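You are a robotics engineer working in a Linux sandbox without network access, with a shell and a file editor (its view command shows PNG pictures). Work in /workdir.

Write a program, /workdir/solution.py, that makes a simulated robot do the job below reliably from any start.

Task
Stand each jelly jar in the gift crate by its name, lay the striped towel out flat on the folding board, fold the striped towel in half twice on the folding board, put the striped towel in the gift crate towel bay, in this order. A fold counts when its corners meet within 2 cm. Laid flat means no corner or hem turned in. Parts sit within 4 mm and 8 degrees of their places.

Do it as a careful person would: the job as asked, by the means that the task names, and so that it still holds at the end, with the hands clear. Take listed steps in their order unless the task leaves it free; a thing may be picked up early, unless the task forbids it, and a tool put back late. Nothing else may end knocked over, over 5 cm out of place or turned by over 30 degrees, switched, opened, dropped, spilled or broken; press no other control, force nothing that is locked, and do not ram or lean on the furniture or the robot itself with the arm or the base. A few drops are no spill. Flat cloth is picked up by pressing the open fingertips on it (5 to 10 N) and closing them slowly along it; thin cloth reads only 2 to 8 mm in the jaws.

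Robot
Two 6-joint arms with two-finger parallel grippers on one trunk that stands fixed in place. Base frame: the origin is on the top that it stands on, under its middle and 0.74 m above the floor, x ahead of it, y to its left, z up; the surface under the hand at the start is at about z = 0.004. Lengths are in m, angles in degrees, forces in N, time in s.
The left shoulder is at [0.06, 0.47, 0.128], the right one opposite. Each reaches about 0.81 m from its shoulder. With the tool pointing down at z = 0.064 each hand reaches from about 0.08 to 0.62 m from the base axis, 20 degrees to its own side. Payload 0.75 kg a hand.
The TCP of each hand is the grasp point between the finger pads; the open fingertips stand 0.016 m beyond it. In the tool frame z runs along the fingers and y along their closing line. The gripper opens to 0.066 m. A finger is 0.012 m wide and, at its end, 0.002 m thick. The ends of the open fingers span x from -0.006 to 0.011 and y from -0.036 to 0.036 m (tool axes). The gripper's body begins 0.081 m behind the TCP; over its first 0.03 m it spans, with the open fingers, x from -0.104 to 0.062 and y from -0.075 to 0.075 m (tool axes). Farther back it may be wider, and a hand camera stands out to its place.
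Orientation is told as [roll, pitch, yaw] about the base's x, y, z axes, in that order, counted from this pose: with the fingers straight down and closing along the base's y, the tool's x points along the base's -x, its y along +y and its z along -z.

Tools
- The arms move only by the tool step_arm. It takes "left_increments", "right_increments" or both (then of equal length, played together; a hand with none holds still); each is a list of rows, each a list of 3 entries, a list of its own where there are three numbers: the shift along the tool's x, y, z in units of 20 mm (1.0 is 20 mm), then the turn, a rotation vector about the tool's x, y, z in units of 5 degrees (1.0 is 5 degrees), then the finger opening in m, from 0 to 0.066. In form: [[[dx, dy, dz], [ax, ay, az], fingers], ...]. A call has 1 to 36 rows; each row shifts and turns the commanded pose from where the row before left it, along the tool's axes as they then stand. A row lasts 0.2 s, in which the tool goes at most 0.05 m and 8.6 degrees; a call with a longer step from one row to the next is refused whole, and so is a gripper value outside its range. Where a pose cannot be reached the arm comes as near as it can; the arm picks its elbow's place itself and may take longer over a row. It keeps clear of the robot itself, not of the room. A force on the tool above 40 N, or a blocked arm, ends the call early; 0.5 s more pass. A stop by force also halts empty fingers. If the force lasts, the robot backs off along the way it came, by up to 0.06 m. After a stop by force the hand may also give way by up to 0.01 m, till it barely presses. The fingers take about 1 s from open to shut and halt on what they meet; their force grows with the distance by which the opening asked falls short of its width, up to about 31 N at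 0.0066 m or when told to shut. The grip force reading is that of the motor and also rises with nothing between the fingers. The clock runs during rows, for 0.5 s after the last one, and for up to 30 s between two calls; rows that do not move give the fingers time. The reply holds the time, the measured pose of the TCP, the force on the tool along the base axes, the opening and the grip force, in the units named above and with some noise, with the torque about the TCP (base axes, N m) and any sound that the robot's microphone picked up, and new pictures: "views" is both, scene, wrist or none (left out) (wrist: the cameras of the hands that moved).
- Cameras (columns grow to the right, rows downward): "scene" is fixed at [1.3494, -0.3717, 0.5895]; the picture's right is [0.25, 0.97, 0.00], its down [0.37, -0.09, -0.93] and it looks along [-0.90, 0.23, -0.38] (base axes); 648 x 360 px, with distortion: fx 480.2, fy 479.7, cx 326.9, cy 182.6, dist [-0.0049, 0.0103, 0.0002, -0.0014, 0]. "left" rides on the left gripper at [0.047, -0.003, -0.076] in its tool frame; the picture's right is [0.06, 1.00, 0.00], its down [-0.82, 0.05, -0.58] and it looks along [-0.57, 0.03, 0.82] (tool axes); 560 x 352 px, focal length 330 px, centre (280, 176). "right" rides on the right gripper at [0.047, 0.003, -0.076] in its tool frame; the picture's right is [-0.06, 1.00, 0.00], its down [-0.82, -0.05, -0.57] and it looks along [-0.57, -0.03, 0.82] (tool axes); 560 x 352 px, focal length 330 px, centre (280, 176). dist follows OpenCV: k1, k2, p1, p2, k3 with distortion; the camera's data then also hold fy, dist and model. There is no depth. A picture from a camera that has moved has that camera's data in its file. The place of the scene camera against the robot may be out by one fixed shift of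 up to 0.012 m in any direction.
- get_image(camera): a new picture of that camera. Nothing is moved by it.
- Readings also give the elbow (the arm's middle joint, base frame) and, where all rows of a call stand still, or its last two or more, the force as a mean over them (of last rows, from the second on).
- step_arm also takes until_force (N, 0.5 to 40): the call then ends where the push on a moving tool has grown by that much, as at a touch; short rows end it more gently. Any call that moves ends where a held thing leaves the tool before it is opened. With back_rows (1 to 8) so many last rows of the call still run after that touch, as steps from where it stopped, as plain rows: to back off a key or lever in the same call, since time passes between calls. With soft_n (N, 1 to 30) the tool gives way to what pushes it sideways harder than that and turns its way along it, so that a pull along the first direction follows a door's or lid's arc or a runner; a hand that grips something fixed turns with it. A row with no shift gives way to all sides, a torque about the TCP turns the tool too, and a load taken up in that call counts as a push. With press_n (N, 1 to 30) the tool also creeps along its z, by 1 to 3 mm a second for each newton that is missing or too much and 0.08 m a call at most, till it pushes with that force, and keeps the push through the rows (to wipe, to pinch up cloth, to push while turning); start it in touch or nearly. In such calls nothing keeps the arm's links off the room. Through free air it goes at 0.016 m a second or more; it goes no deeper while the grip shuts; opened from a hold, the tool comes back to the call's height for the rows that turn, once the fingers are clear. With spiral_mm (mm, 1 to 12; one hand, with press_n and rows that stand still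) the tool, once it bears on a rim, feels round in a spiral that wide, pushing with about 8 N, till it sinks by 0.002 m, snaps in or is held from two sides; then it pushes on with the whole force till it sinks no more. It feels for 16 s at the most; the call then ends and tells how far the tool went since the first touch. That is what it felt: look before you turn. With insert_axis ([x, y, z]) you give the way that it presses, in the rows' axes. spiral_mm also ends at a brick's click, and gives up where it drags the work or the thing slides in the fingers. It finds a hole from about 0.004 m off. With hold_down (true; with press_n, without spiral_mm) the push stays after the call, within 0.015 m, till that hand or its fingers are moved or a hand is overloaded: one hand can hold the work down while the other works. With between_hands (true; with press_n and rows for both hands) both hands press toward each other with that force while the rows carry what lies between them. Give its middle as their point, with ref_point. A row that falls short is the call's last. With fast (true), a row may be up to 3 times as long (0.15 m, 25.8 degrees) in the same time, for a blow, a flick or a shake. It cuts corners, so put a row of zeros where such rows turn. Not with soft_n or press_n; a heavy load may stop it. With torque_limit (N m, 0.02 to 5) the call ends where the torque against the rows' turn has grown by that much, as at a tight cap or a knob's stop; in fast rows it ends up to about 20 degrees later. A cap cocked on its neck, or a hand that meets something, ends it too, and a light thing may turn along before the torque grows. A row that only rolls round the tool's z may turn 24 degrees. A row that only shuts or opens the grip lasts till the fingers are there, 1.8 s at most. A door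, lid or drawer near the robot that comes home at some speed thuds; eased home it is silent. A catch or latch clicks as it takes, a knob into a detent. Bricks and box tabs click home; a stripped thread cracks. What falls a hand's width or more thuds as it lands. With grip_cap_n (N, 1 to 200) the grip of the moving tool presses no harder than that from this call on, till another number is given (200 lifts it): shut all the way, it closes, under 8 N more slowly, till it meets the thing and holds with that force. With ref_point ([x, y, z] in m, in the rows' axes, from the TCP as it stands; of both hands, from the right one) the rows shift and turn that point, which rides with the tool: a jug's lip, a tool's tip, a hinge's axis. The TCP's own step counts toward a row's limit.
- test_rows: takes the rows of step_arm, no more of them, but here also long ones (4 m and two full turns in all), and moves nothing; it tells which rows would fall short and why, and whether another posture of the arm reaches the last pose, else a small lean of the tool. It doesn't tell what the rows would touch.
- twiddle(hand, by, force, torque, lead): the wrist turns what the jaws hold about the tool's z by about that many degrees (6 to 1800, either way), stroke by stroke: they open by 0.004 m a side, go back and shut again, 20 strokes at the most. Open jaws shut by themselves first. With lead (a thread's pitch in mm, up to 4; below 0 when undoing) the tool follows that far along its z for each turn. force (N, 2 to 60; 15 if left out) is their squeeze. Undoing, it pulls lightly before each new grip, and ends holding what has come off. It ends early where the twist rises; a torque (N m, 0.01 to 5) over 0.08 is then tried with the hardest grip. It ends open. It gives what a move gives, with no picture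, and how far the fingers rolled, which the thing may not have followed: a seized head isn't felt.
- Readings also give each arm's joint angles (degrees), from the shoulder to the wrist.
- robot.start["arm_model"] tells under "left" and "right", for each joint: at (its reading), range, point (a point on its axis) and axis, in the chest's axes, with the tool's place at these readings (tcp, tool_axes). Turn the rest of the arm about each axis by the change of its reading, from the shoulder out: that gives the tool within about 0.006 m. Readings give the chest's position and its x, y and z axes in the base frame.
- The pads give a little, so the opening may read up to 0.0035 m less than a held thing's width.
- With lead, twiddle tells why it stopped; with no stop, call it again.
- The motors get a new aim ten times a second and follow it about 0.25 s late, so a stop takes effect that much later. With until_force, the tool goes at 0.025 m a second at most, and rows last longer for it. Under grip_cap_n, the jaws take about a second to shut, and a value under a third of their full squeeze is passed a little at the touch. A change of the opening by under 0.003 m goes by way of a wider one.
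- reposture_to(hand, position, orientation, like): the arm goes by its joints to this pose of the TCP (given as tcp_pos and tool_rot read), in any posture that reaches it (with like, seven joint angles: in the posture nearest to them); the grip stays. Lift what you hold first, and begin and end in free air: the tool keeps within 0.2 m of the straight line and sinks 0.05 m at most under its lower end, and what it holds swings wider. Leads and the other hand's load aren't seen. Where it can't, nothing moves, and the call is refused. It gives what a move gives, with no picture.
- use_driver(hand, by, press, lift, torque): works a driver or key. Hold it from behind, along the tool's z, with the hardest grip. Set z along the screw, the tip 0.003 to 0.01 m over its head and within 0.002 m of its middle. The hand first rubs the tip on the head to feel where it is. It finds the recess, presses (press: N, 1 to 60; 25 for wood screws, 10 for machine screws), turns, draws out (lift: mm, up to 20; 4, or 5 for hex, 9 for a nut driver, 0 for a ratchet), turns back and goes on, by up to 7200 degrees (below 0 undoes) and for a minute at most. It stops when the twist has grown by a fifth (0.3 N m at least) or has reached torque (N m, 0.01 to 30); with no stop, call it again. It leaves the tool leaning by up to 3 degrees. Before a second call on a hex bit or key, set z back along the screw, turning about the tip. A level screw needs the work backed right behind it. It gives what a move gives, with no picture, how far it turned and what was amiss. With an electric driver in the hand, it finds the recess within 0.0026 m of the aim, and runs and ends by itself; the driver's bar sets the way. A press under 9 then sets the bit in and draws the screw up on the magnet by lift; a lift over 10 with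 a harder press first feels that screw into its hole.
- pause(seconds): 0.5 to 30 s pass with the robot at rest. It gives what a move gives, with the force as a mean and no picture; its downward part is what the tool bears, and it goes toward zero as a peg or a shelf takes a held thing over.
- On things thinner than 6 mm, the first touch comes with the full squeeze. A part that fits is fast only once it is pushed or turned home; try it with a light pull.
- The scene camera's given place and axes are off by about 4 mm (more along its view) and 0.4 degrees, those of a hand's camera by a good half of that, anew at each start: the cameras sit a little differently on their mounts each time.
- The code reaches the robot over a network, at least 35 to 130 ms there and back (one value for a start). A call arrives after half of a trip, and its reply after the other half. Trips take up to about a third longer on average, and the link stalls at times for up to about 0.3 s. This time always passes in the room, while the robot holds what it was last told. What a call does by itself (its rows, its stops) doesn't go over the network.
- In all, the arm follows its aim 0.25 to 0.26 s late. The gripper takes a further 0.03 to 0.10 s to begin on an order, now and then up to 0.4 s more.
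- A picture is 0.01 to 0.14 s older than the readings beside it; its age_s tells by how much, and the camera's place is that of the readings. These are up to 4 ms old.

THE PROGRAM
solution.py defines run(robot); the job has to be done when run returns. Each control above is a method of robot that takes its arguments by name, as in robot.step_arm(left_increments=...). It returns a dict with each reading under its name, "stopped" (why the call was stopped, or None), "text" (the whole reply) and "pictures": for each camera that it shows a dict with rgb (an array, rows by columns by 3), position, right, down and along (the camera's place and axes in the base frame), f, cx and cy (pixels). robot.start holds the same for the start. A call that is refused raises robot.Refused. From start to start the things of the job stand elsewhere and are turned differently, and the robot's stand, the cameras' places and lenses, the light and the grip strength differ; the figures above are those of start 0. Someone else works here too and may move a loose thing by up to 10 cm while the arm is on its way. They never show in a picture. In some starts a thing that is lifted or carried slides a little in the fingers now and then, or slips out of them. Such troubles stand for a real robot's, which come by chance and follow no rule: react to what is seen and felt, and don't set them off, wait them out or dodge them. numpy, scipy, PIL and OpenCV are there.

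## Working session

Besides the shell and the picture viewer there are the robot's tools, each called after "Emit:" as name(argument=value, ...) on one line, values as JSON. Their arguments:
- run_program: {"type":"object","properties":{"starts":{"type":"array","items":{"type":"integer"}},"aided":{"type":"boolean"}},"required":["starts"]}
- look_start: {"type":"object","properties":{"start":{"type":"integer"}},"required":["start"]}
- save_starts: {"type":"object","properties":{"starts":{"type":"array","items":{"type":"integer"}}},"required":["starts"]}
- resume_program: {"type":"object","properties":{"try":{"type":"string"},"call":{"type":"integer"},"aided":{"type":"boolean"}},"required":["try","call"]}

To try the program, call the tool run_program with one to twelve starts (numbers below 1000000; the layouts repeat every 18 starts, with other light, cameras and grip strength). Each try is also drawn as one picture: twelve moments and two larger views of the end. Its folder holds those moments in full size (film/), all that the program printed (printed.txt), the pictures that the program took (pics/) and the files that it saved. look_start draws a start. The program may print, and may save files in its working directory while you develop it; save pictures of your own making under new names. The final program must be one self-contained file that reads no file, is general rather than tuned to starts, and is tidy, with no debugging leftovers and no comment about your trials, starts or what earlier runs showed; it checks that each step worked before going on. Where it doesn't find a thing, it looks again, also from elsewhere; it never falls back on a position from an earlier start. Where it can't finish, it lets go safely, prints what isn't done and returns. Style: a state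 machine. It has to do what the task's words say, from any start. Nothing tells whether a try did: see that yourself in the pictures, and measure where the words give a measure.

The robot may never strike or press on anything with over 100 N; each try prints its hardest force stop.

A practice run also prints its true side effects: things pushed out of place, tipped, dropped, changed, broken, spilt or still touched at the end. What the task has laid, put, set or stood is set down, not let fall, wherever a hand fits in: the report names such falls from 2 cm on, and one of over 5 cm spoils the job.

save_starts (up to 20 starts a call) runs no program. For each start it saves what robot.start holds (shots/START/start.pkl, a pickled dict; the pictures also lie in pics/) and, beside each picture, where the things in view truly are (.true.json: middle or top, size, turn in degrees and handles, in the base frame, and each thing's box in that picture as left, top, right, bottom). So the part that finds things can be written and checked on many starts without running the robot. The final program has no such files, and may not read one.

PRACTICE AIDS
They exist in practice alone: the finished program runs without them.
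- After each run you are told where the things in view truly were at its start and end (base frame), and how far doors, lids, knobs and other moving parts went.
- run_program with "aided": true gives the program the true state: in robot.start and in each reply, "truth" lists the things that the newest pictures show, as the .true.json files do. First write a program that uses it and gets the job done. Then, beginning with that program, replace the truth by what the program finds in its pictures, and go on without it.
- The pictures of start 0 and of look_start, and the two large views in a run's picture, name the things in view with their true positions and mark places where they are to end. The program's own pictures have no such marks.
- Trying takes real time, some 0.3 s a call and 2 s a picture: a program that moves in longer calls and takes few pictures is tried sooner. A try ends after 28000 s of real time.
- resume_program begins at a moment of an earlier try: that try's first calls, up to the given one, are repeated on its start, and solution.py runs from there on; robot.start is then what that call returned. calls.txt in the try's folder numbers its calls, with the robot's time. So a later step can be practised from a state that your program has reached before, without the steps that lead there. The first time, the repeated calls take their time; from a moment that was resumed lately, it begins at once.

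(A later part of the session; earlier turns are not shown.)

View /workdir/tmp/m.png

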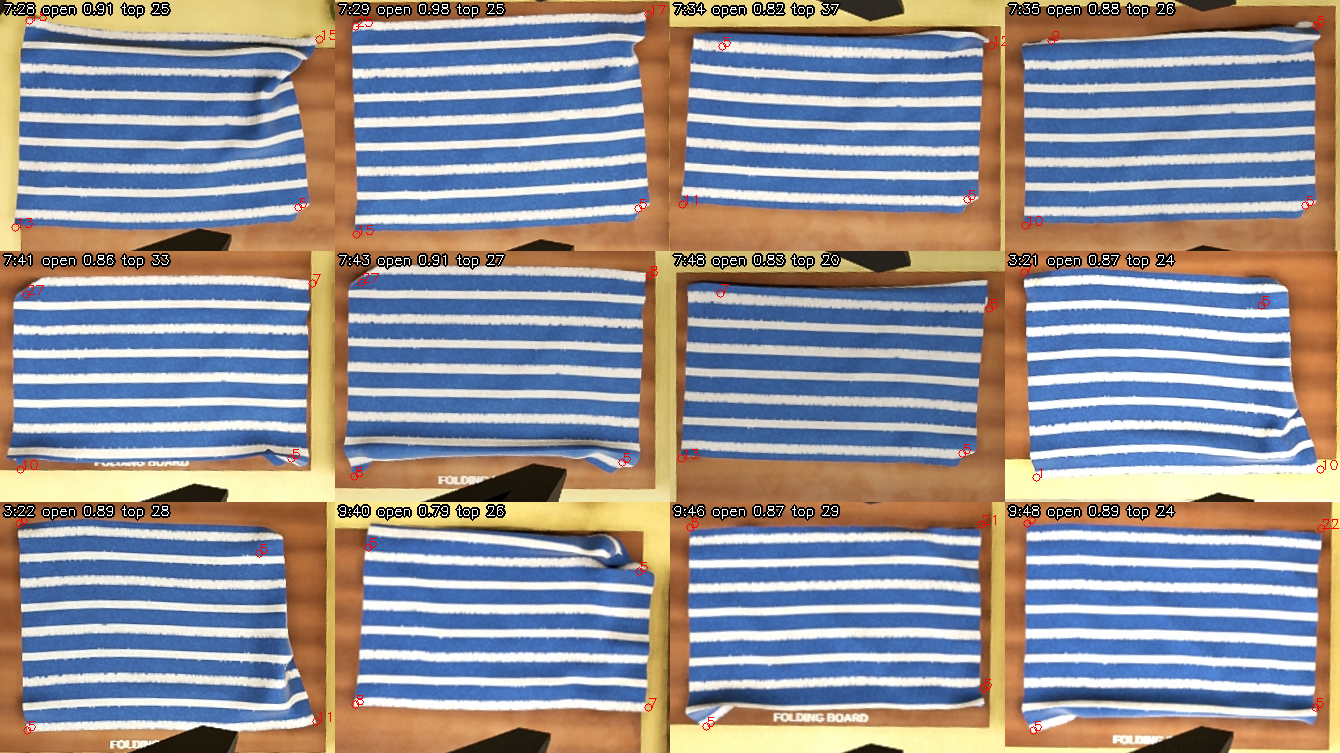

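```bash
cd /workdir/dev; wc -l parts/*; cat parts/00_head.py parts/10_geometry.py parts/20_arm.py
```

```text
   23 parts/00_head.py
  161 parts/10_geometry.py
  243 parts/20_arm.py
   94 parts/30_board.py
  120 parts/33_crate.py
  153 parts/36_jars.py
  121 parts/40_outline.py
  183 parts/50_cloth.py
  194 parts/60_spread.py
  116 parts/70_fold.py
 1408 total
"""Pack the gift crate: stand the jars by their names, spread the towel, fold it twice, put it in the bay.

Lengths are in m and angles in degrees, in the base frame. A hand's pose is the true place of the
middle of its fingertips with the tool's axes; the readings are corrected by joint offsets that are
measured on the folding board at the start.
"""
from collections import namedtuple

import cv2
import numpy as np
from scipy import ndimage
from scipy.optimize import least_squares, linear_sum_assignment
from scipy.spatial.transform import Rotation

OPEN, SHUT = 0.066, 0.0
FINGERTIP = 0.016                       # beyond the TCP
BOARD_HALF = np.array([0.158, 0.203])
BOARD_TOP = 0.004
UP = np.array([0.0, 0.0, 1.0])


class Trouble(Exception):
    """A step did not work; the message says what was seen or felt."""
# ---------------------------------------------------------------- geometry

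FINGERS_DOWN = np.diag([-1.0, 1.0, -1.0])
Pose = namedtuple("Pose", "at axes")


def turn(axis, degrees):
    """Rotation matrix about base axis 0, 1 or 2."""
    c, s = np.cos(np.radians(degrees)), np.sin(np.radians(degrees))
    i, j = (axis + 1) % 3, (axis + 2) % 3
    matrix = np.eye(3)
    matrix[i, i], matrix[i, j], matrix[j, i], matrix[j, j] = c, -s, s, c
    return matrix


def spin(degrees):
    """Rotation matrix of a rotation vector."""
    return Rotation.from_rotvec(degrees, degrees=True).as_matrix()


def spin_between(first, second):
    """Rotation vector that takes the first axes to the second, told in the first."""
    return Rotation.from_matrix(first.T @ second).as_rotvec(degrees=True)


def tool_axes(yaw, lean=0.0, way=None):
    """Fingers down with the camera looking toward `yaw`, then leaned to point toward `way` (or `yaw`)."""
    x, y = lean * toward(yaw if way is None else way)
    return spin([y, -x, 0]) @ turn(2, yaw) @ FINGERS_DOWN


def yaw_and_lean(axes):
    """The yaw of tool axes, and their lean as a vector over the table."""
    lean = unit(axes[:2, 2]) * np.degrees(np.arccos(np.clip(-axes[2, 2], -1, 1)))
    return heading(-(spin([-lean[1], lean[0], 0]) @ axes)[:, 0]), lean


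def heading(vector):
    return np.degrees(np.arctan2(vector[1], vector[0]))


def toward(degrees):
    return np.array([np.cos(np.radians(degrees)), np.sin(np.radians(degrees))])


def wrap(degrees, period=360.0):
    return (degrees + period / 2) % period - period / 2


def length(vector):
    return np.linalg.norm(vector, axis=-1)


def unit(vector):
    return vector / np.maximum(length(vector), 1e-12)[..., None]


def at_height(points, z):
    points = np.asarray(points, float)[..., :2]
    return np.concatenate([points, np.full(points.shape[:-1] + (1,), z)], axis=-1)


class Frame(namedtuple("Frame", "centre yaw")):
    """Place and turn of a thing on the table."""

    def place(self, local):
        return self.centre + np.asarray(local, float) @ turn(2, self.yaw)[:2, :2].T

    def local(self, points):
        return (np.asarray(points, float)[..., :2] - self.centre) @ turn(2, self.yaw)[:2, :2]

    def corners(self, half):
        return self.place(np.array([[-1, -1], [1, -1], [1, 1], [-1, 1]]) * half)


class Grid:
    """A raster over the table: rows run along x, columns along y."""

    def __init__(self, centre, half, cell):
        count = np.round(np.broadcast_to(half, 2) / cell).astype(int)
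        self.origin, self.cell, self.shape = np.asarray(centre[:2]) - count * cell, cell, tuple(2 * count + 1)

    def points(self):
        return self.place(np.moveaxis(np.indices(self.shape), 0, -1))

    def place(self, index):
        return self.origin + np.asarray(index) * self.cell

    def index(self, points):
        return (np.asarray(points)[..., :2] - self.origin) / self.cell

    def read(self, raster, points):
        index = np.moveaxis(self.index(points), -1, 0)
        return ndimage.map_coordinates(raster.astype(np.float32), index, order=1)


class View:
    """A picture with the camera that took it. `axes` holds right, down and along as columns."""

    def __init__(self, picture):
        self.rgb = np.asarray(picture["rgb"], np.uint8)
        self.at = np.array(picture["position"], float)
        axes = np.array([picture["right"], picture["down"], picture["along"]], float).T
        self.axes = Rotation.from_matrix(axes).as_matrix()
        self.focal = np.array([picture["f"], picture.get("fy", picture["f"])], float)
        self.middle = np.array([picture["cx"], picture["cy"]], float) - 0.5
        self.distortion = np.array(picture.get("dist", np.zeros(5)), float)

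    def project(self, points):
        """Pixels (column, row) of points; far outside the picture for points behind the camera."""
        seen = (np.asarray(points) - self.at) @ self.axes
        depth = np.maximum(seen[..., 2], 1e-6)
        x, y = np.clip(seen[..., 0] / depth, -2, 2), np.clip(seen[..., 1] / depth, -2, 2)
        k1, k2, p1, p2, k3 = self.distortion
        r2 = np.minimum(x * x + y * y, 1.0)
        radial = 1 + r2 * (k1 + r2 * (k2 + r2 * k3))
        bent = np.stack([x * radial + 2 * p1 * x * y + p2 * (r2 + 2 * x * x),
                         y * radial + p1 * (r2 + 2 * y * y) + 2 * p2 * x * y], axis=-1)
        return np.where(seen[..., 2:] > 0.005, bent * self.focal + self.middle, -1e4)

    def sights(self, pixels):
        """Directions of pixels in the camera's own axes."""
        flat = (np.asarray(pixels, float) - self.middle) / self.focal
        if self.distortion.any() and flat.size:
            flat = cv2.undistortPoints(flat.reshape(-1, 1, 2), np.eye(3), self.distortion).reshape(flat.shape)
        return at_height(flat, 1.0)

    def on_level(self, pixels, z):
        rays = self.sights(pixels) @ self.axes.T
        return (self.at + rays * (z - self.at[2]) / np.minimum(rays[..., 2:], -1e-6))[..., :2]

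    def colours(self, pixels):
        """Colours at a two-dimensional array of pixels; black outside the picture."""
        return cv2.remap(self.rgb.astype(np.float32), pixels.astype(np.float32), None, cv2.INTER_LINEAR)

    def from_above(self, grid, z):
        return self.colours(self.project(at_height(grid.points(), z)))


def disc(radius):
    return np.uint8(length(np.moveaxis(np.indices((2 * radius + 1,) * 2), 0, -1) - radius) <= radius + 0.3)


def hsv(rgb):
    """Hue in degrees, saturation and brightness from 0 to 1."""
    return np.moveaxis(cv2.cvtColor(np.float32(rgb) / 255, cv2.COLOR_RGB2HSV), -1, 0)


def is_board(rgb):
    hue, saturation, brightness = hsv(rgb)
    return (hue > 10) & (hue < 32) & (saturation > 0.3) & (brightness > 0.2)


def is_table(rgb):
    hue, saturation, brightness = hsv(rgb)
    return (hue > 38) & (hue < 70) & (saturation > 0.14) & (brightness > 0.35)


def is_wood(rgb):
    hue, saturation, _ = hsv(rgb)
    return (hue > 5) & (hue < 60) & (saturation > 0.1)
# ---------------------------------------------------------------- arms

Goal = namedtuple("Goal", "at axes opening", defaults=(None, None, None))    # None: stays as it is


class Arm:
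    """Kinematics, calibration and state of one arm."""

    UPPER_ARM = np.array([0.06, 0.0, 0.30])
    FOREARM = 0.30
    HAND = 0.1997 + FINGERTIP
    WRIST_TO_TOOL = turn(1, 90)
    CAMERA_AT = np.array([0.047, 0.0, -0.076 - FINGERTIP])
    CAMERA_PITCH = 35.0

    def __init__(self, name, start):
        model = start["arm_model"][name]
        self.name = name
        self.side = 1.0 if name == "left" else -1.0
        self.senses = np.array([-self.side, 1, 1, -self.side, 1, -self.side])
        self.shoulder = np.add(start["chest position"], model["point"][1])
        self.limits = np.delete(model["range"], 2, axis=0)
        self.errors = np.zeros(12)      # joint offsets, then the camera's turn and shift on its mount
        self.opening = OPEN
        self.take_readings(start)
        self.aim = self.reading         # the commanded pose, in the readings' terms
        self.goal = self.pose           # where the last move was to end, in true terms

    def take_readings(self, reply):
        axes = Rotation.from_euler("xyz", reply[self.name + "_tool_rot"], degrees=True).as_matrix() @ FINGERS_DOWN
        self.reading = Pose(np.array(reply[self.name + "_tcp_pos"]) + FINGERTIP * axes[:, 2], axes)
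        self.joints = np.delete(reply[self.name + "_joint angles"], 2)
        self.width = reply[self.name + "_grip_width"]
        self.force = np.array(reply[self.name + "_ft_force"])
        self.twist = reply[self.name + "_torque"] @ axes[:, 0]      # that one fingertip bearing more gives

    def forward(self, joints):
        q = joints * self.senses
        upper = turn(2, q[0]) @ turn(1, q[1])
        lower = upper @ turn(1, q[2] - 90)
        hand = lower @ turn(0, q[3]) @ turn(1, q[4]) @ turn(0, q[5])
        at = self.shoulder + upper @ self.UPPER_ARM + self.FOREARM * lower[:, 0] + self.HAND * hand[:, 0]
        return Pose(at, hand @ self.WRIST_TO_TOOL)

    def inverse(self, pose):
        """Joint angles for a pose, with the arm stretched toward it where it is out of reach."""
        wrist = pose.at - self.HAND * pose.axes[:, 2] - self.shoulder
        span, upper = length(wrist), length(self.UPPER_ARM)
        rise = np.degrees(np.arcsin(wrist[2] / span))
        at_shoulder, at_wrist = (np.degrees(np.arccos(np.clip((a * a + span * span - b * b) / (2 * a * span), -1, 1)))
                                 for a, b in ((upper, self.FOREARM), (self.FOREARM, upper)))
        shoulder = heading(self.UPPER_ARM[::2]) - rise - at_shoulder
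        slope = at_wrist - rise
        hand = (turn(2, heading(wrist)) @ turn(1, slope)).T @ pose.axes @ self.WRIST_TO_TOOL.T
        wrist_joints = np.degrees([np.arctan2(hand[1, 0], -hand[2, 0]), np.arccos(np.clip(hand[0, 0], -1, 1)),
                                   np.arctan2(hand[0, 1], hand[0, 2])])
        return np.array([heading(wrist), shoulder, slope + 90 - shoulder, *wrist_joints]) * self.senses

    def offset_by(self, pose, joints, offsets):
        """The pose, carried along with the hand as the joints turn by the offsets."""
        before, after = self.forward(joints), self.forward(joints + offsets)
        change = after.axes @ before.axes.T
        return Pose(after.at + change @ (pose.at - before.at), change @ pose.axes)

    @property
    def pose(self):
        return self.offset_by(self.reading, self.joints, self.errors[:6])

    def as_read(self, pose):
        return self.offset_by(pose, self.inverse(pose), -self.errors[:6])

    def camera(self, told, joints, errors):
        """True pose of the hand camera from the one that came with its picture."""
        at, axes = self.offset_by(told, joints, errors[:6])
        return Pose(at + axes @ errors[9:], axes @ spin(errors[6:9]))

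    def reaches(self, pose):
        """Whether the arm gets there with room to spare, short of a stretched elbow or a straight wrist."""
        joints = self.inverse(pose) - self.errors[:6]
        inside = (joints > self.limits[:, 0] + 4) & (joints < self.limits[:, 1] - 4)
        return inside.all() and joints[2] > 32 and joints[4] > 15 and abs(joints[3]) < 100

    def upright(self, at, yaw, least=0.0):
        """The pose at this place and yaw that leans no farther away from the shoulder than it has to."""
        for lean in np.arange(least, 81, 2.0):
            pose = Pose(np.array(at, float), tool_axes(yaw, lean, self.bearing(at)))
            if self.reaches(pose):
                return pose
        raise Trouble(f"the {self.name} hand does not reach {np.round(at, 2)}")

    def level(self, at, yaw, most):
        """The most upright pose at this place and yaw that has both fingertips equally high, or None."""
        for lean in sorted(np.arange(-most, most + 1, 2.0), key=abs):
            pose = Pose(np.array(at, float), tool_axes(yaw, lean))
            if self.reaches(pose):
                return pose
        return None

    def roll(self, at, yaw):
        """About how far the wrist is turned from its middle at this place and yaw."""
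        return wrap(yaw - self.bearing(at))

    def bearing(self, point):
        return heading(np.asarray(point)[:2] - self.shoulder[:2])

    def viewpoint(self, target, yaw, lean, distance):
        """The pose in which the camera looks at the target from that distance."""
        sight = tool_axes(yaw, lean + self.CAMERA_PITCH)[:, 2]
        axes = tool_axes(yaw, lean)
        return Pose(target - distance * sight - axes @ self.CAMERA_AT, axes)

    def by_least_turn(self, yaws):
        now = self.roll(self.goal.at, yaw_and_lean(self.goal.axes)[0])
        return sorted(yaws, key=lambda yaw: abs(self.roll(self.goal.at, yaw) - now))

    def vantage(self, target, distance, yaws, least_lean=-35):
        """A viewpoint in reach that looks as steeply down as it can, from one of these yaws."""
        for reach in distance * np.array([1.0, 0.9, 0.8, 0.7, 0.6]):
            for lean in range(least_lean, least_lean + 35 if reach > 0.75 * distance else 40, 5):
                for yaw in yaws:
                    pose = self.viewpoint(target, yaw, lean, reach)
                    if self.reaches(pose) and self.is_clear(pose):
                        return pose
        raise Trouble(f"the {self.name} camera finds no view of {np.round(target, 2)}")

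    def is_clear(self, pose):
        """Whether the hand keeps away from the table, its own shoulder and the pole in the middle."""
        hand = pose.at - np.outer([0.0, 0.1, 0.2], pose.axes[:, 2])
        return (pose.at[2] > 0.1 and length(hand[:, :2] - self.shoulder[:2]).min() > 0.13
                and length(hand[:, :2]).min() > 0.15)

    def between(self, start, end, share):
        """A pose on the straight way between two others, which does not turn the wrist through its stop."""
        (yaw, lean), (end_yaw, end_lean) = yaw_and_lean(start.axes), yaw_and_lean(end.axes)
        yaw += share * (self.roll(end.at, end_yaw) - self.roll(start.at, yaw)
                        + wrap(self.bearing(end.at) - self.bearing(start.at)))
        lean = lean + share * (end_lean - lean)
        return Pose(start.at + share * (end.at - start.at), tool_axes(yaw, length(lean), heading(lean)))

    def rows_to(self, goal, count):
        """`count` rows of step_arm along the straight way to the goal."""
        start, opening = self.goal, self.opening
        left_over = self.as_read(start)
        lag = self.aim.at - left_over.at, spin_between(left_over.axes, self.aim.axes)
        rows = []
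        for share in np.arange(1, count + 1) / count:
            at, axes = self.as_read(self.between(start, goal, share))
            aim = Pose(at + (1 - share) * lag[0], axes @ spin((1 - share) * lag[1]))
            shift = aim.at - self.aim.at - FINGERTIP * (aim.axes[:, 2] - self.aim.axes[:, 2])
            self.opening = opening + share * (goal.opening - opening)
            rows.append([(shift @ self.aim.axes / 0.02).tolist(), (spin_between(self.aim.axes, aim.axes) / 5).tolist(),
                         float(np.clip(self.opening, SHUT, OPEN))])
            self.aim = aim
        self.goal = Pose(goal.at, goal.axes)
        return rows

    def complete(self, goal):
        goal = Goal(*goal)
        return Goal(self.goal.at if goal.at is None else np.array(goal.at, float),
                    self.goal.axes if goal.axes is None else goal.axes,
                    self.opening if goal.opening is None else goal.opening)

    def rows_needed(self, goal, speed):
        """Rows that keep a move within the speed and within what a row may do."""
        poses = [self.aim] + [self.as_read(self.between(self.goal, goal, share)) for share in np.arange(7) / 6]
        angles, ways = np.array([(length(spin_between(a.axes, b.axes)), length(a.at - b.at))
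                                 for a, b in zip(poses, poses[1:])]).T
        angle = angles[0] + 6 * angles[1:].max()
        way = ways[0] + 6 * ways[1:].max() + FINGERTIP * np.radians(angle)
        return int(np.ceil(max(way / min(0.2 * speed, 0.045), angle / 7.8, 1e-3)))


class Rig:
    """Both arms and the cameras, in true terms."""

    MOST_ROWS = 36

    def __init__(self, robot):
        self.robot = robot
        self.left, self.right = Arm("left", robot.start), Arm("right", robot.start)
        self.arms = (self.left, self.right)
        self.scene_errors = np.zeros(6)     # the scene camera's turn and shift

    def other(self, arm):
        return self.right if arm is self.left else self.left

    def move(self, paths, speed=0.2, least_rows=1, rest=0, **options):
        """Take each arm through its goals, in step with the other. Returns why it was stopped, or None."""
        rows = {arm: [] for arm in paths}
        for leg in zip(*paths.values()):
            goals = {arm: arm.complete(goal) for arm, goal in zip(paths, leg)}
            count = max(least_rows, *(arm.rows_needed(goal, speed) for arm, goal in goals.items()))
            for arm, goal in goals.items():
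                rows[arm] += arm.rows_to(goal, count)
        for arm in paths:
            rows[arm] += [[[0, 0, 0], [0, 0, 0], rows[arm][-1][2]]] * rest
        for first in range(0, max(map(len, rows.values())), self.MOST_ROWS):
            call = {arm.name + "_increments": rows[arm][first:first + self.MOST_ROWS] for arm in paths}
            reply = self.robot.step_arm(**call, views="none", **options)
            for arm in self.arms:
                arm.take_readings(reply)
            if reply["stopped"] or "press_n" in options:
                for arm in paths:
                    arm.aim, arm.goal = arm.reading, arm.pose
            if reply["stopped"]:
                return reply["stopped"]
        return None

    def go(self, arm, *goals, **options):
        return self.move({arm: goals}, **options)

    def travel(self, arm, pose, opening=None):
        """Take a free hand to a pose and let it come to rest."""
        self.go(arm, Goal(*pose, opening), speed=0.25, rest=1)

    def park(self, *arms):
        self.move({arm: [Goal([0.3, arm.side * 0.4, 0.25], tool_axes(-arm.side * 30), OPEN)] for arm in arms}, 0.25)

    def settle(self, arms, within=0.0015, tries=3):
        """Make up for sag and friction until the readings agree with the last goals."""
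        for _ in range(tries):
            off = [arm for arm in arms if length(arm.pose.at - arm.goal.at) > within
                   or length(spin_between(arm.pose.axes, arm.goal.axes)) > 600 * within]
            if not off:
                return
            for arm in off:
                arm.aim = arm.reading
            self.move({arm: [Goal()] for arm in off})

    def look(self, arm=None):
        """A new picture from an arm's camera, or from the scene camera."""
        name = arm.name if arm else "scene"
        view = View(self.robot.get_image(camera=name)["pictures"][name])
        view.arm, view.told = arm, Pose(view.at, view.axes)
        view.joints = arm.joints if arm else None
        view.at, view.axes = self.camera(view, arm.errors if arm else self.scene_errors)
        return view

    @staticmethod
    def camera(view, errors):
        if view.arm:
            return view.arm.camera(view.told, view.joints, errors)
        return Pose(view.told.at + errors[3:], view.told.axes @ spin(errors[:3]))
```

```bash
cd /workdir/dev; cat parts/50_cloth.py parts/60_spread.py
```

```text
# ---------------------------------------------------------------- handling cloth

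TOWEL = np.array([0.254, 0.354])        # across and along the stripes
CLOTH_TOP = BOARD_TOP + 0.002

# A pinch: its place, the way its ridge runs into the cloth, the shift of the hand while it closes, the
# opening that it starts from, and places that the hand has to reach afterwards without leaning farther.
Grip = namedtuple("Grip", "at inward shift opening route", defaults=(np.zeros(2), 0.052, ()))


def tip_grip(tip):
    """A pinch across a tip of any shape."""
    return Grip(tip.at + (0.038 if tip.flaw < 35 else 0.028) * tip.inward, tip.inward)


def corner_grip(tip, along):
    """A pinch that gathers the start of the corner's edge `along`, and leaves the rest of it where it lies."""
    across = unit(tip.inward - (tip.inward @ along) * along)
    return Grip(tip.at + 0.034 * along + 0.013 * across, across, 0.024 * along)


class Cloth:
    """Looking at the towel, pinching it, carrying it and letting it go."""

    PINCH_FORCE, DRAG_FORCE = 7, 4
    MOST_LEAN = 22
    GATHERED = 0.06         # of an edge, by a corner grip

    def __init__(self, rig, board):
        self.rig, self.board = rig, board
        self.facing = {}        # hand -> its yaw less the heading from its pinch into the cloth
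        self.shifts = {}        # hand -> its shift while it closed, in tool axes

    def overview(self, target, arm=None, distance=0.47, yaws=(90, -90), least_lean=-35):
        """The towel's outline from high above a point, with the longer side of the view along y."""
        arm = arm or self.rig.right
        pose = arm.vantage(at_height(target, CLOTH_TOP), distance, arm.by_least_turn(yaws), least_lean)
        self.rig.travel(arm, pose, OPEN)
        return Outline([self.rig.look(arm)], target)

    def find(self, likely):
        """The towel's outline, looked for first where it is likely to lie and then all over its side of the table."""
        for target in (likely, *self.board.place([[0, 0], [0.05, -0.3], [-0.05, 0.15], [0.05, -0.45], [-0.12, -0.2]])):
            for _ in range(3):
                beside = self.board.local(target)[1] < -0.17
                outline = self.overview(target, distance=0.36, yaws=(0, 45, -45, 90)) if beside else self.overview(target)
                if outline.area < 0.004:
                    break
                middle = (outline.points.min(axis=0) + outline.points.max(axis=0)) / 2
                if outline.border()[1].all() or length(middle - target) < 0.015:
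                    return outline
                target = middle
            else:
                return outline
        raise Trouble("the towel is nowhere to be seen")

    def pinch_pose(self, arm, grip):
        """The pose for a pinch whose ridge runs into the cloth, or as nearly so as the arm reaches."""
        at = at_height(grip.at, BOARD_TOP)
        for askew in (0, 10, -10, 20, -20, 30, -30):
            yaw = min(heading(grip.inward) + askew + np.array([0, 180]), key=lambda yaw: abs(arm.roll(at, yaw)))
            most = self.MOST_LEAN if abs(askew) > 10 or len(grip.route) else 14
            poses = [arm.level(point, yaw, most) for point in (at, at + at_height(grip.shift, 0), *grip.route)]
            if all(poses):
                return Pose(at, min(poses, key=lambda pose: -pose.axes[2, 2]).axes)
        return None

    def close_look(self, arm, tip, grip):
        """The same tip as the hand's camera sees it from close above. None if it is no longer there."""
        pose = self.pinch_pose(arm, grip)
        if pose is None:
            return None
        yaw, _ = yaw_and_lean(pose.axes)
        at = at_height((tip.at + grip.at) / 2 - 0.035 * toward(yaw), CLOTH_TOP) - 0.11 * pose.axes[:, 2]
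        self.rig.travel(arm, arm.level(at, yaw, 40) or arm.upright(at, yaw), OPEN)
        outline = Outline([self.rig.look(arm)], tip.at, 0.1)
        same = [other for other in outline.tips() if length(other.at - tip.at) < 0.025 and other.inward @ tip.inward > 0.5]
        if same:
            return min(same, key=lambda other: length(other.at - tip.at))
        still_there = outline.area and length(outline.border()[0] - tip.at).min() < 0.015
        return tip if still_there else None

    def press(self, arms, force):
        """Press the open fingertips down, and tilt each hand little by little until both of them bear."""
        self.rig.move({arm: [Goal()] for arm in arms}, least_rows=5, press_n=force)
        ways = {}
        for _ in range(7):
            bearing = [arm for arm in arms if arm in ways or arm.force[2] > 6]
            for arm in bearing:
                way = np.sign(arm.twist) if abs(arm.twist) > 0.12 else 0
                ways[arm] = way if ways.get(arm, way) == way else 0
            if len(bearing) == len(arms) and not any(ways.values()):
                return
            self.rig.move({arm: [Goal(None, arm.goal.axes @ turn(0, 0.7 * ways.get(arm, 0)))] for arm in arms},
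                          rest=2, press_n=force)

    def come_down(self, poses, opening):
        """Bring free hands from above to these poses, low over the cloth."""
        self.rig.move({arm: [Goal(*arm.upright(at_height(at, 0.065), yaw_and_lean(axes)[0]), opening), Goal(at, axes)]
                       for arm, (at, axes) in poses.items()})
        self.rig.settle(list(poses), 0.002, 2)

    def lift_off(self, arms):
        self.rig.move({arm: [arm.upright(arm.goal.at + 0.06 * UP, yaw_and_lean(arm.goal.axes)[0])] for arm in arms},
                      speed=0.12)

    def touch_down(self, poses, opening):
        self.come_down({arm: Pose(at + 0.02 * UP, axes) for arm, (at, axes) in poses.items()}, opening)
        self.rig.move({arm: [Goal(pose.at + 0.006 * UP)] for arm, pose in poses.items()}, speed=0.05)

    def drag(self, spots, targets):
        """Slide the cloth over the board with the fingertips pressed lightly on it."""
        poses = {}
        for arm, spot in spots.items():
            ends = [arm.level(at_height(end, BOARD_TOP), arm.bearing(spot), 50) for end in (spot, targets[arm])]
            if not all(ends):
                return False
            poses[arm] = Pose(ends[0].at, min(ends, key=lambda pose: -pose.axes[2, 2]).axes)
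        self.touch_down(poses, 0.04)
        self.rig.move({arm: [Goal()] for arm in spots}, least_rows=5, press_n=self.DRAG_FORCE)
        self.rig.move({arm: [Goal(arm.goal.at + at_height(targets[arm] - spot, 0))] for arm, spot in spots.items()},
                      speed=0.04, press_n=self.DRAG_FORCE)
        self.lift_off(spots)
        return True

    def pinch(self, grips):
        """Press the open fingertips on the cloth and close them along it. Tells whether all hands hold."""
        rig, arms = self.rig, list(grips)
        poses = {arm: self.pinch_pose(arm, grip) for arm, grip in grips.items()}
        if not all(poses.values()):
            return False
        self.touch_down(poses, grips[arms[0]].opening)
        self.press(arms, self.PINCH_FORCE)
        dbg('PRESSED', *map(st, arms))  # DBG
        closing = {arm: [Goal(arm.goal.at + at_height(grips[arm].shift, 0), None, SHUT)] for arm in arms}
        if rig.move(closing, least_rows=8, rest=2, press_n=self.PINCH_FORCE):
            rig.move({arm: [Goal(opening=SHUT)] for arm in arms}, rest=3)
        for arm in arms:
            self.facing[arm] = yaw_and_lean(poses[arm].axes)[0] - heading(grips[arm].inward)
            self.shifts[arm] = at_height(grips[arm].shift, 0) @ poses[arm].axes
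        rig.move({arm: [Goal(arm.pose.at + 0.025 * UP, poses[arm].axes)] for arm in arms}, speed=0.08)
        return all(map(self.holds, arms))

    @staticmethod
    def holds(arm):
        return arm.opening == SHUT and arm.width > 0.0006

    def held(self, arm, at, inward):
        """The pose in which a hand's pinch is at this place with its cloth leading off toward `inward`."""
        roll = np.clip(arm.roll(at, inward + self.facing[arm]), -160, 160)
        return (at[2] < 0.03 and arm.level(at, arm.bearing(at) + roll, 35)) or arm.upright(at, arm.bearing(at) + roll)

    def carry(self, ways, speed=0.2):
        """Take each hand's pinch along its (x, y, z, inward) points. Tells whether all hands still hold."""
        self.rig.move({arm: [self.held(arm, point[:3], point[3]) for point in way] for arm, way in ways.items()}, speed)
        return all(map(self.holds, ways))

    def release(self, arms):
        """Open and lift off, undoing the pinches so that the outer fingers draw the gathered cloth out."""
        shifts = {arm: at_height(arm.goal.axes @ self.shifts.pop(arm, np.zeros(3)), 0) for arm in arms}
        self.rig.move({arm: [Goal(arm.goal.at - shifts[arm], None, 0.05)] for arm in arms}, least_rows=5, rest=2)
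        self.lift_off(arms)

    def put_down(self, arms):
        """Lower whatever the hands still hold onto the board and let go."""
        arms = [arm for arm in arms if arm.opening == SHUT]
        for arm in arms:
            if self.holds(arm):
                at = at_height(arm.goal.at, 0.02)
                at[0] = np.clip(at[0], *(self.board.centre[0] + np.array([-0.1, 0.08])))
                self.rig.go(arm, arm.upright(at, yaw_and_lean(arm.goal.axes)[0]), speed=0.15)
        if arms:
            self.release(arms)

    def take(self, wanted):
        """Look closely at each hand's (tip, way to grip it) and pinch it. Returns the tips, or None."""
        tips = {arm: self.close_look(arm, tip, grip(tip)) for arm, (tip, grip) in wanted.items()}
        if not all(tips.values()):
            return None
        if self.pinch({arm: wanted[arm][1](tip) for arm, tip in tips.items()}):
            return tips
        self.put_down(list(tips))
        return None
# ---------------------------------------------------------------- spreading the towel

def edge_grip(way):
    """How to grip a corner so as to gather the start of its edge that leads about this way."""
    def grip(tip):
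        edges = [toward(heading(tip.long_edge) + angle) for angle in (0, 90, 180, 270)]
        along = max(edges, key=lambda edge: edge @ way)
        return corner_grip(tip, along if tip.flaw < 35 and along @ way > 0.85 else way)
    return grip


class Rectangle:
    """The rectangle, square to the stripes, round a towel that lies open or folded."""

    def __init__(self, outline):
        yaw = wrap(outline.stripes(outline.points.mean(axis=0), 0.3)[0] - 90, 180)
        low, high = np.percentile(Frame(np.zeros(2), yaw).local(outline.points), [0.2, 99.8], axis=0)
        self.frame, self.size = Frame(Frame(np.zeros(2), yaw).place((low + high) / 2), yaw), high - low
        self.corners = self.frame.corners(self.size / 2)        # from near right round to near left
        tips = outline.tips()
        self.tips = [min(tips, key=lambda tip: length(tip.at - corner)) for corner in self.corners]
        self.gaps = np.array([length(tip.at - corner) for tip, corner in zip(self.tips, self.corners)])
        self.across, self.along = toward(yaw), toward(yaw + 90)

    def is_flat(self):
        """Whether it is the whole towel, with no corner or hem turned in."""
        return self.gaps.max() < 0.009 and (abs(self.size - TOWEL) < [0.008, 0.009]).all()

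    def margin(self, frame, half):
        """How far it stays inside another rectangle."""
        return (half - abs(frame.local(self.corners))).min()


class Spreader:
    """Gets the towel from a heap to flat, one handling at a time.

    However the towel hangs, its lowest point is a corner, and hung from that one it is the opposite corner.
    Held by those two and laid down it makes a triangle, which shows a third one. Held by a long edge it
    hangs, and lies, flat.
    """

    DIAGONAL = length(TOWEL)
    TIP_GRIP = 0.045        # of each edge, gathered by a pinch across a corner

    def __init__(self, cloth):
        self.cloth, self.rig, self.board = cloth, cloth.rig, cloth.board
        self.tried = []     # places of the tips that gave no hold
        self.place = Frame(self.board.place([0.0, 0.008]), self.board.yaw)

    def hang(self, tip):
        """Lift the towel by this tip with the right hand. Returns how far it hangs down, or None."""
        cloth, right = self.cloth, self.rig.right
        if not cloth.take({right: (tip, tip_grip)}):
            self.tried.append(tip.at)
            return None
        self.tried, inward = [], heading(tip.inward)
        easy = min((90, -90), key=lambda way: abs(wrap(way - inward)))
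        if not cloth.carry({right: [(*right.goal.at[:2], 0.12, inward), (0.3, -0.4, 0.33, inward), (0.29, -0.42, 0.455, easy)]}):
            cloth.put_down([right])
            return None
        self.rig.go(right, Goal(), rest=3)
        return np.clip(Hanging(self.rig.look(), [right.pose.at]).length, 0.26, 0.39)

    def hand_over(self, hang):
        """Brush the hanging towel over the board so that its lowest tip trails, and take that with the left hand."""
        cloth, (left, right) = self.cloth, self.rig.arms
        x, y = 0.23, min(self.board.centre[1] + 0.19, 0.03)
        path = [(0.0, max(hang + 0.03, 0.4)), (0.0, hang + 0.02), (0.12, hang - 0.035), (0.25, hang - 0.15),
                (0.25 + 0.65 * (hang - 0.25), 0.1)]
        if cloth.carry({right: [(x, y - run, z, 90) for run, z in path]}):
            expected = np.array([x, y - 0.07])
            for _ in range(2):
                tips = cloth.overview(expected, left, 0.28, (-90,), -10).tips()
                tips = [tip for tip in tips if length(tip.at - expected) < 0.13 and tip.inward[1] < -0.3
                        and cloth.pinch_pose(left, tip_grip(tip))]
                if tips and cloth.take({left: (max(tips, key=lambda tip: tip.at[1] - tip.flaw / 4000), tip_grip)}):
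                    return cloth.holds(right)
        return False

    def lay(self, holds, sense, depth, end):
        """Lay what hangs `depth` below both hands toward +x (1) or -x (-1), till the hands are at x = `end`.

        `holds` gives each hand's y and the heading of its ridge.
        """
        start = 0.145 if sense > 0 else min(end + depth + 0.08, 0.48)
        here = np.mean([arm.goal.at[0] for arm in holds])
        rise = [(here, max(0.12, self.rig.left.goal.at[2])), ((here + start) / 2, depth + 0.05), (start, depth + 0.04)]
        descent = [(start + 0.04 * (end - start), depth + 0.02), (start + 0.3 * (end - start), depth - 0.025),
                   (end - sense * 0.025, 0.035), (end, 0.013)]
        for path in (rise, descent):
            held = self.cloth.carry({arm: [(x, y, z, ridge) for x, z in path] for arm, (y, ridge) in holds.items()})
            if not held:
                return False
            self.rig.settle(list(holds), 0.003, 1)
            self.rig.look()  # DBG
        return True

    def open_diagonal(self):
        """Lay the towel as a triangle, trade the right corner for the long edge's other end, and lay it flat."""
        cloth, (left, right) = self.cloth, self.rig.arms
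        end, span = self.board.centre[1] + 0.165, self.DIAGONAL - 0.08
        if not cloth.carry({left: [(0.28, end, z, -90) for z in (0.14, 0.28)],
                            right: [(0.28, end - 0.24, z, 90) for z in (0.14, 0.28)]}):
            return False
        taut = self.rig.go(right, cloth.held(right, np.array([0.28, end - span, 0.28]), 90), until_force=12)
        holds = {left: (end, -90), right: (right.goal.at[1] + (0.015 if taut else 0), 90)}
        dbg('STRETCH', taut, end - holds[right][0], left.width, right.width)  # DBG
        # The flap whose long edge leads from the left hand has to come to lie on top.
        sense = -1 if Hanging(self.rig.look(), [left.pose.at, right.pose.at]).stripes > 0 else 1
        x = 0.19 if sense < 0 else 0.41
        if not self.lay(holds, sense, 0.21, x) or end - holds[right][0] < span - 0.06:
            return False
        cloth.release([right])
        expected = np.array([x - sense * 0.19, end - 0.25])
        for _ in range(2):
            tips = cloth.overview(np.array([0.3, end - 0.24]), distance=0.4).tips()
            tips = [tip for tip in tips if length(tip.at - expected) < 0.1]
            apex = min(tips, key=lambda tip: tip.flaw + 500 * length(tip.at - expected), default=None)
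            dbg('APEX', sense, expected, apex)  # DBG
            if apex is None:
                break
            if cloth.take({right: (apex, edge_grip(toward(heading(left.goal.at[:2] - apex.at) - 90 * sense)))}):
                return self.lay_flat(-sense, by_tip=True)
        return False

    def lay_flat(self, sense, by_tip=False):
        """Lay the towel by the long edge that the hands hold, somewhat beyond its place.

        Sliding it back from there draws out the hem, which tends to come down turned under.
        """
        cloth, (left, right) = self.cloth, self.rig.arms
        x, y = self.place.centre
        holds = {arm: (y + arm.side * (TOWEL[1] / 2 - 0.018), -90 * arm.side) for arm in (left, right)}
        if by_tip:
            holds[left] = (y + TOWEL[1] / 2 - self.TIP_GRIP, -90 - 35 * sense)
        depth = TOWEL[0] - (self.TIP_GRIP if by_tip else cloth.GATHERED)
        if not self.lay(holds, sense, depth, max(x + sense * (depth - TOWEL[0] / 2 + 0.06), 0.14)):
            return False
        cloth.release([left, right])
        return True

    def slide(self, box):
        """Draw the open towel to its place by its leading edge."""
        lead = 0.09 * np.sign((self.place.centre - box.frame.centre) @ box.across)
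        return self.cloth.drag(*({arm: frame.place([lead, arm.side * 0.125]) for arm in self.rig.arms}
                                 for frame in (box.frame, self.place)))

    def doubt(self, tip):
        return tip.flaw + 60 * sum(length(tip.at - at) < 0.03 for at in self.tried)

    def open_edge(self, tips):
        """The best pair of corners that show a whole long edge across the board, with the sense to lay it in."""
        left, right = self.rig.arms
        choices = []
        for a in tips:
            for b in tips:
                along = unit(a.at - b.at)
                across = toward(heading(along) - 90) * np.sign(a.inward @ toward(heading(along) - 90))
                fits = (0.28 < length(a.at - b.at) < 0.38 and along[1] > 0.6 and b.inward @ across > 0.2
                        and a.long_edge @ along < -0.8 and b.long_edge @ along > 0.8)
                wanted = {left: (a, edge_grip(across)), right: (b, edge_grip(across))}
                if fits and all(self.cloth.pinch_pose(arm, grip(tip)) for arm, (tip, grip) in wanted.items()):
                    choices.append((self.doubt(a) + self.doubt(b), wanted, -int(np.sign(across[0]))))
        return min((choice for choice in choices if choice[0] < 110), key=lambda choice: choice[0], default=[None] * 3)[1:]

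    def handle(self, outline):
        """Do the most useful thing to the towel as it lies. Returns its rectangle if it is flat on the board already."""
        cloth, (left, right) = self.cloth, self.rig.arms
        tips, share = outline.tips(), outline.area / TOWEL.prod()
        dbg('HANDLE', round(share, 2), [(t.at, round(t.flaw)) for t in tips])  # DBG
        if share > 0.72:
            box = Rectangle(outline)
            dbg('OPEN', box.frame, box.size, np.round(box.gaps, 3), [round(t.flaw) for t in box.tips], pairs(self.rig))  # DBG
            astray = length(box.corners - self.place.corners(box.size / 2)).max()
            if box.is_flat() and astray < 0.025 and box.margin(self.board, BOARD_HALF) > 0.002:
                return box
            if (box.is_flat() or box.gaps.max() < 0.035 and astray > 0.03) and abs(box.frame.yaw) < 25 and self.slide(box):
                return None
        wanted, sense = self.open_edge(tips if share > 0.58 else [])
        if wanted:
            if not cloth.take(wanted):
                self.tried += [tip.at for tip, _ in wanted.values()]
            elif not self.lay_flat(sense):
                cloth.put_down([left, right])
            return None
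        tips = [tip for tip in tips if cloth.pinch_pose(right, tip_grip(tip))]
        if not tips:
            raise Trouble("no corner of the towel is in reach")
        middle = outline.points.mean(axis=0)
        hang = self.hang(min(tips, key=lambda tip: self.doubt(tip) - 500 * length(tip.at - middle)))
        dbg('HANG', hang)  # DBG
        if hang and not (self.hand_over(hang) and self.open_diagonal()):
            cloth.put_down([left, right])
        return None
```

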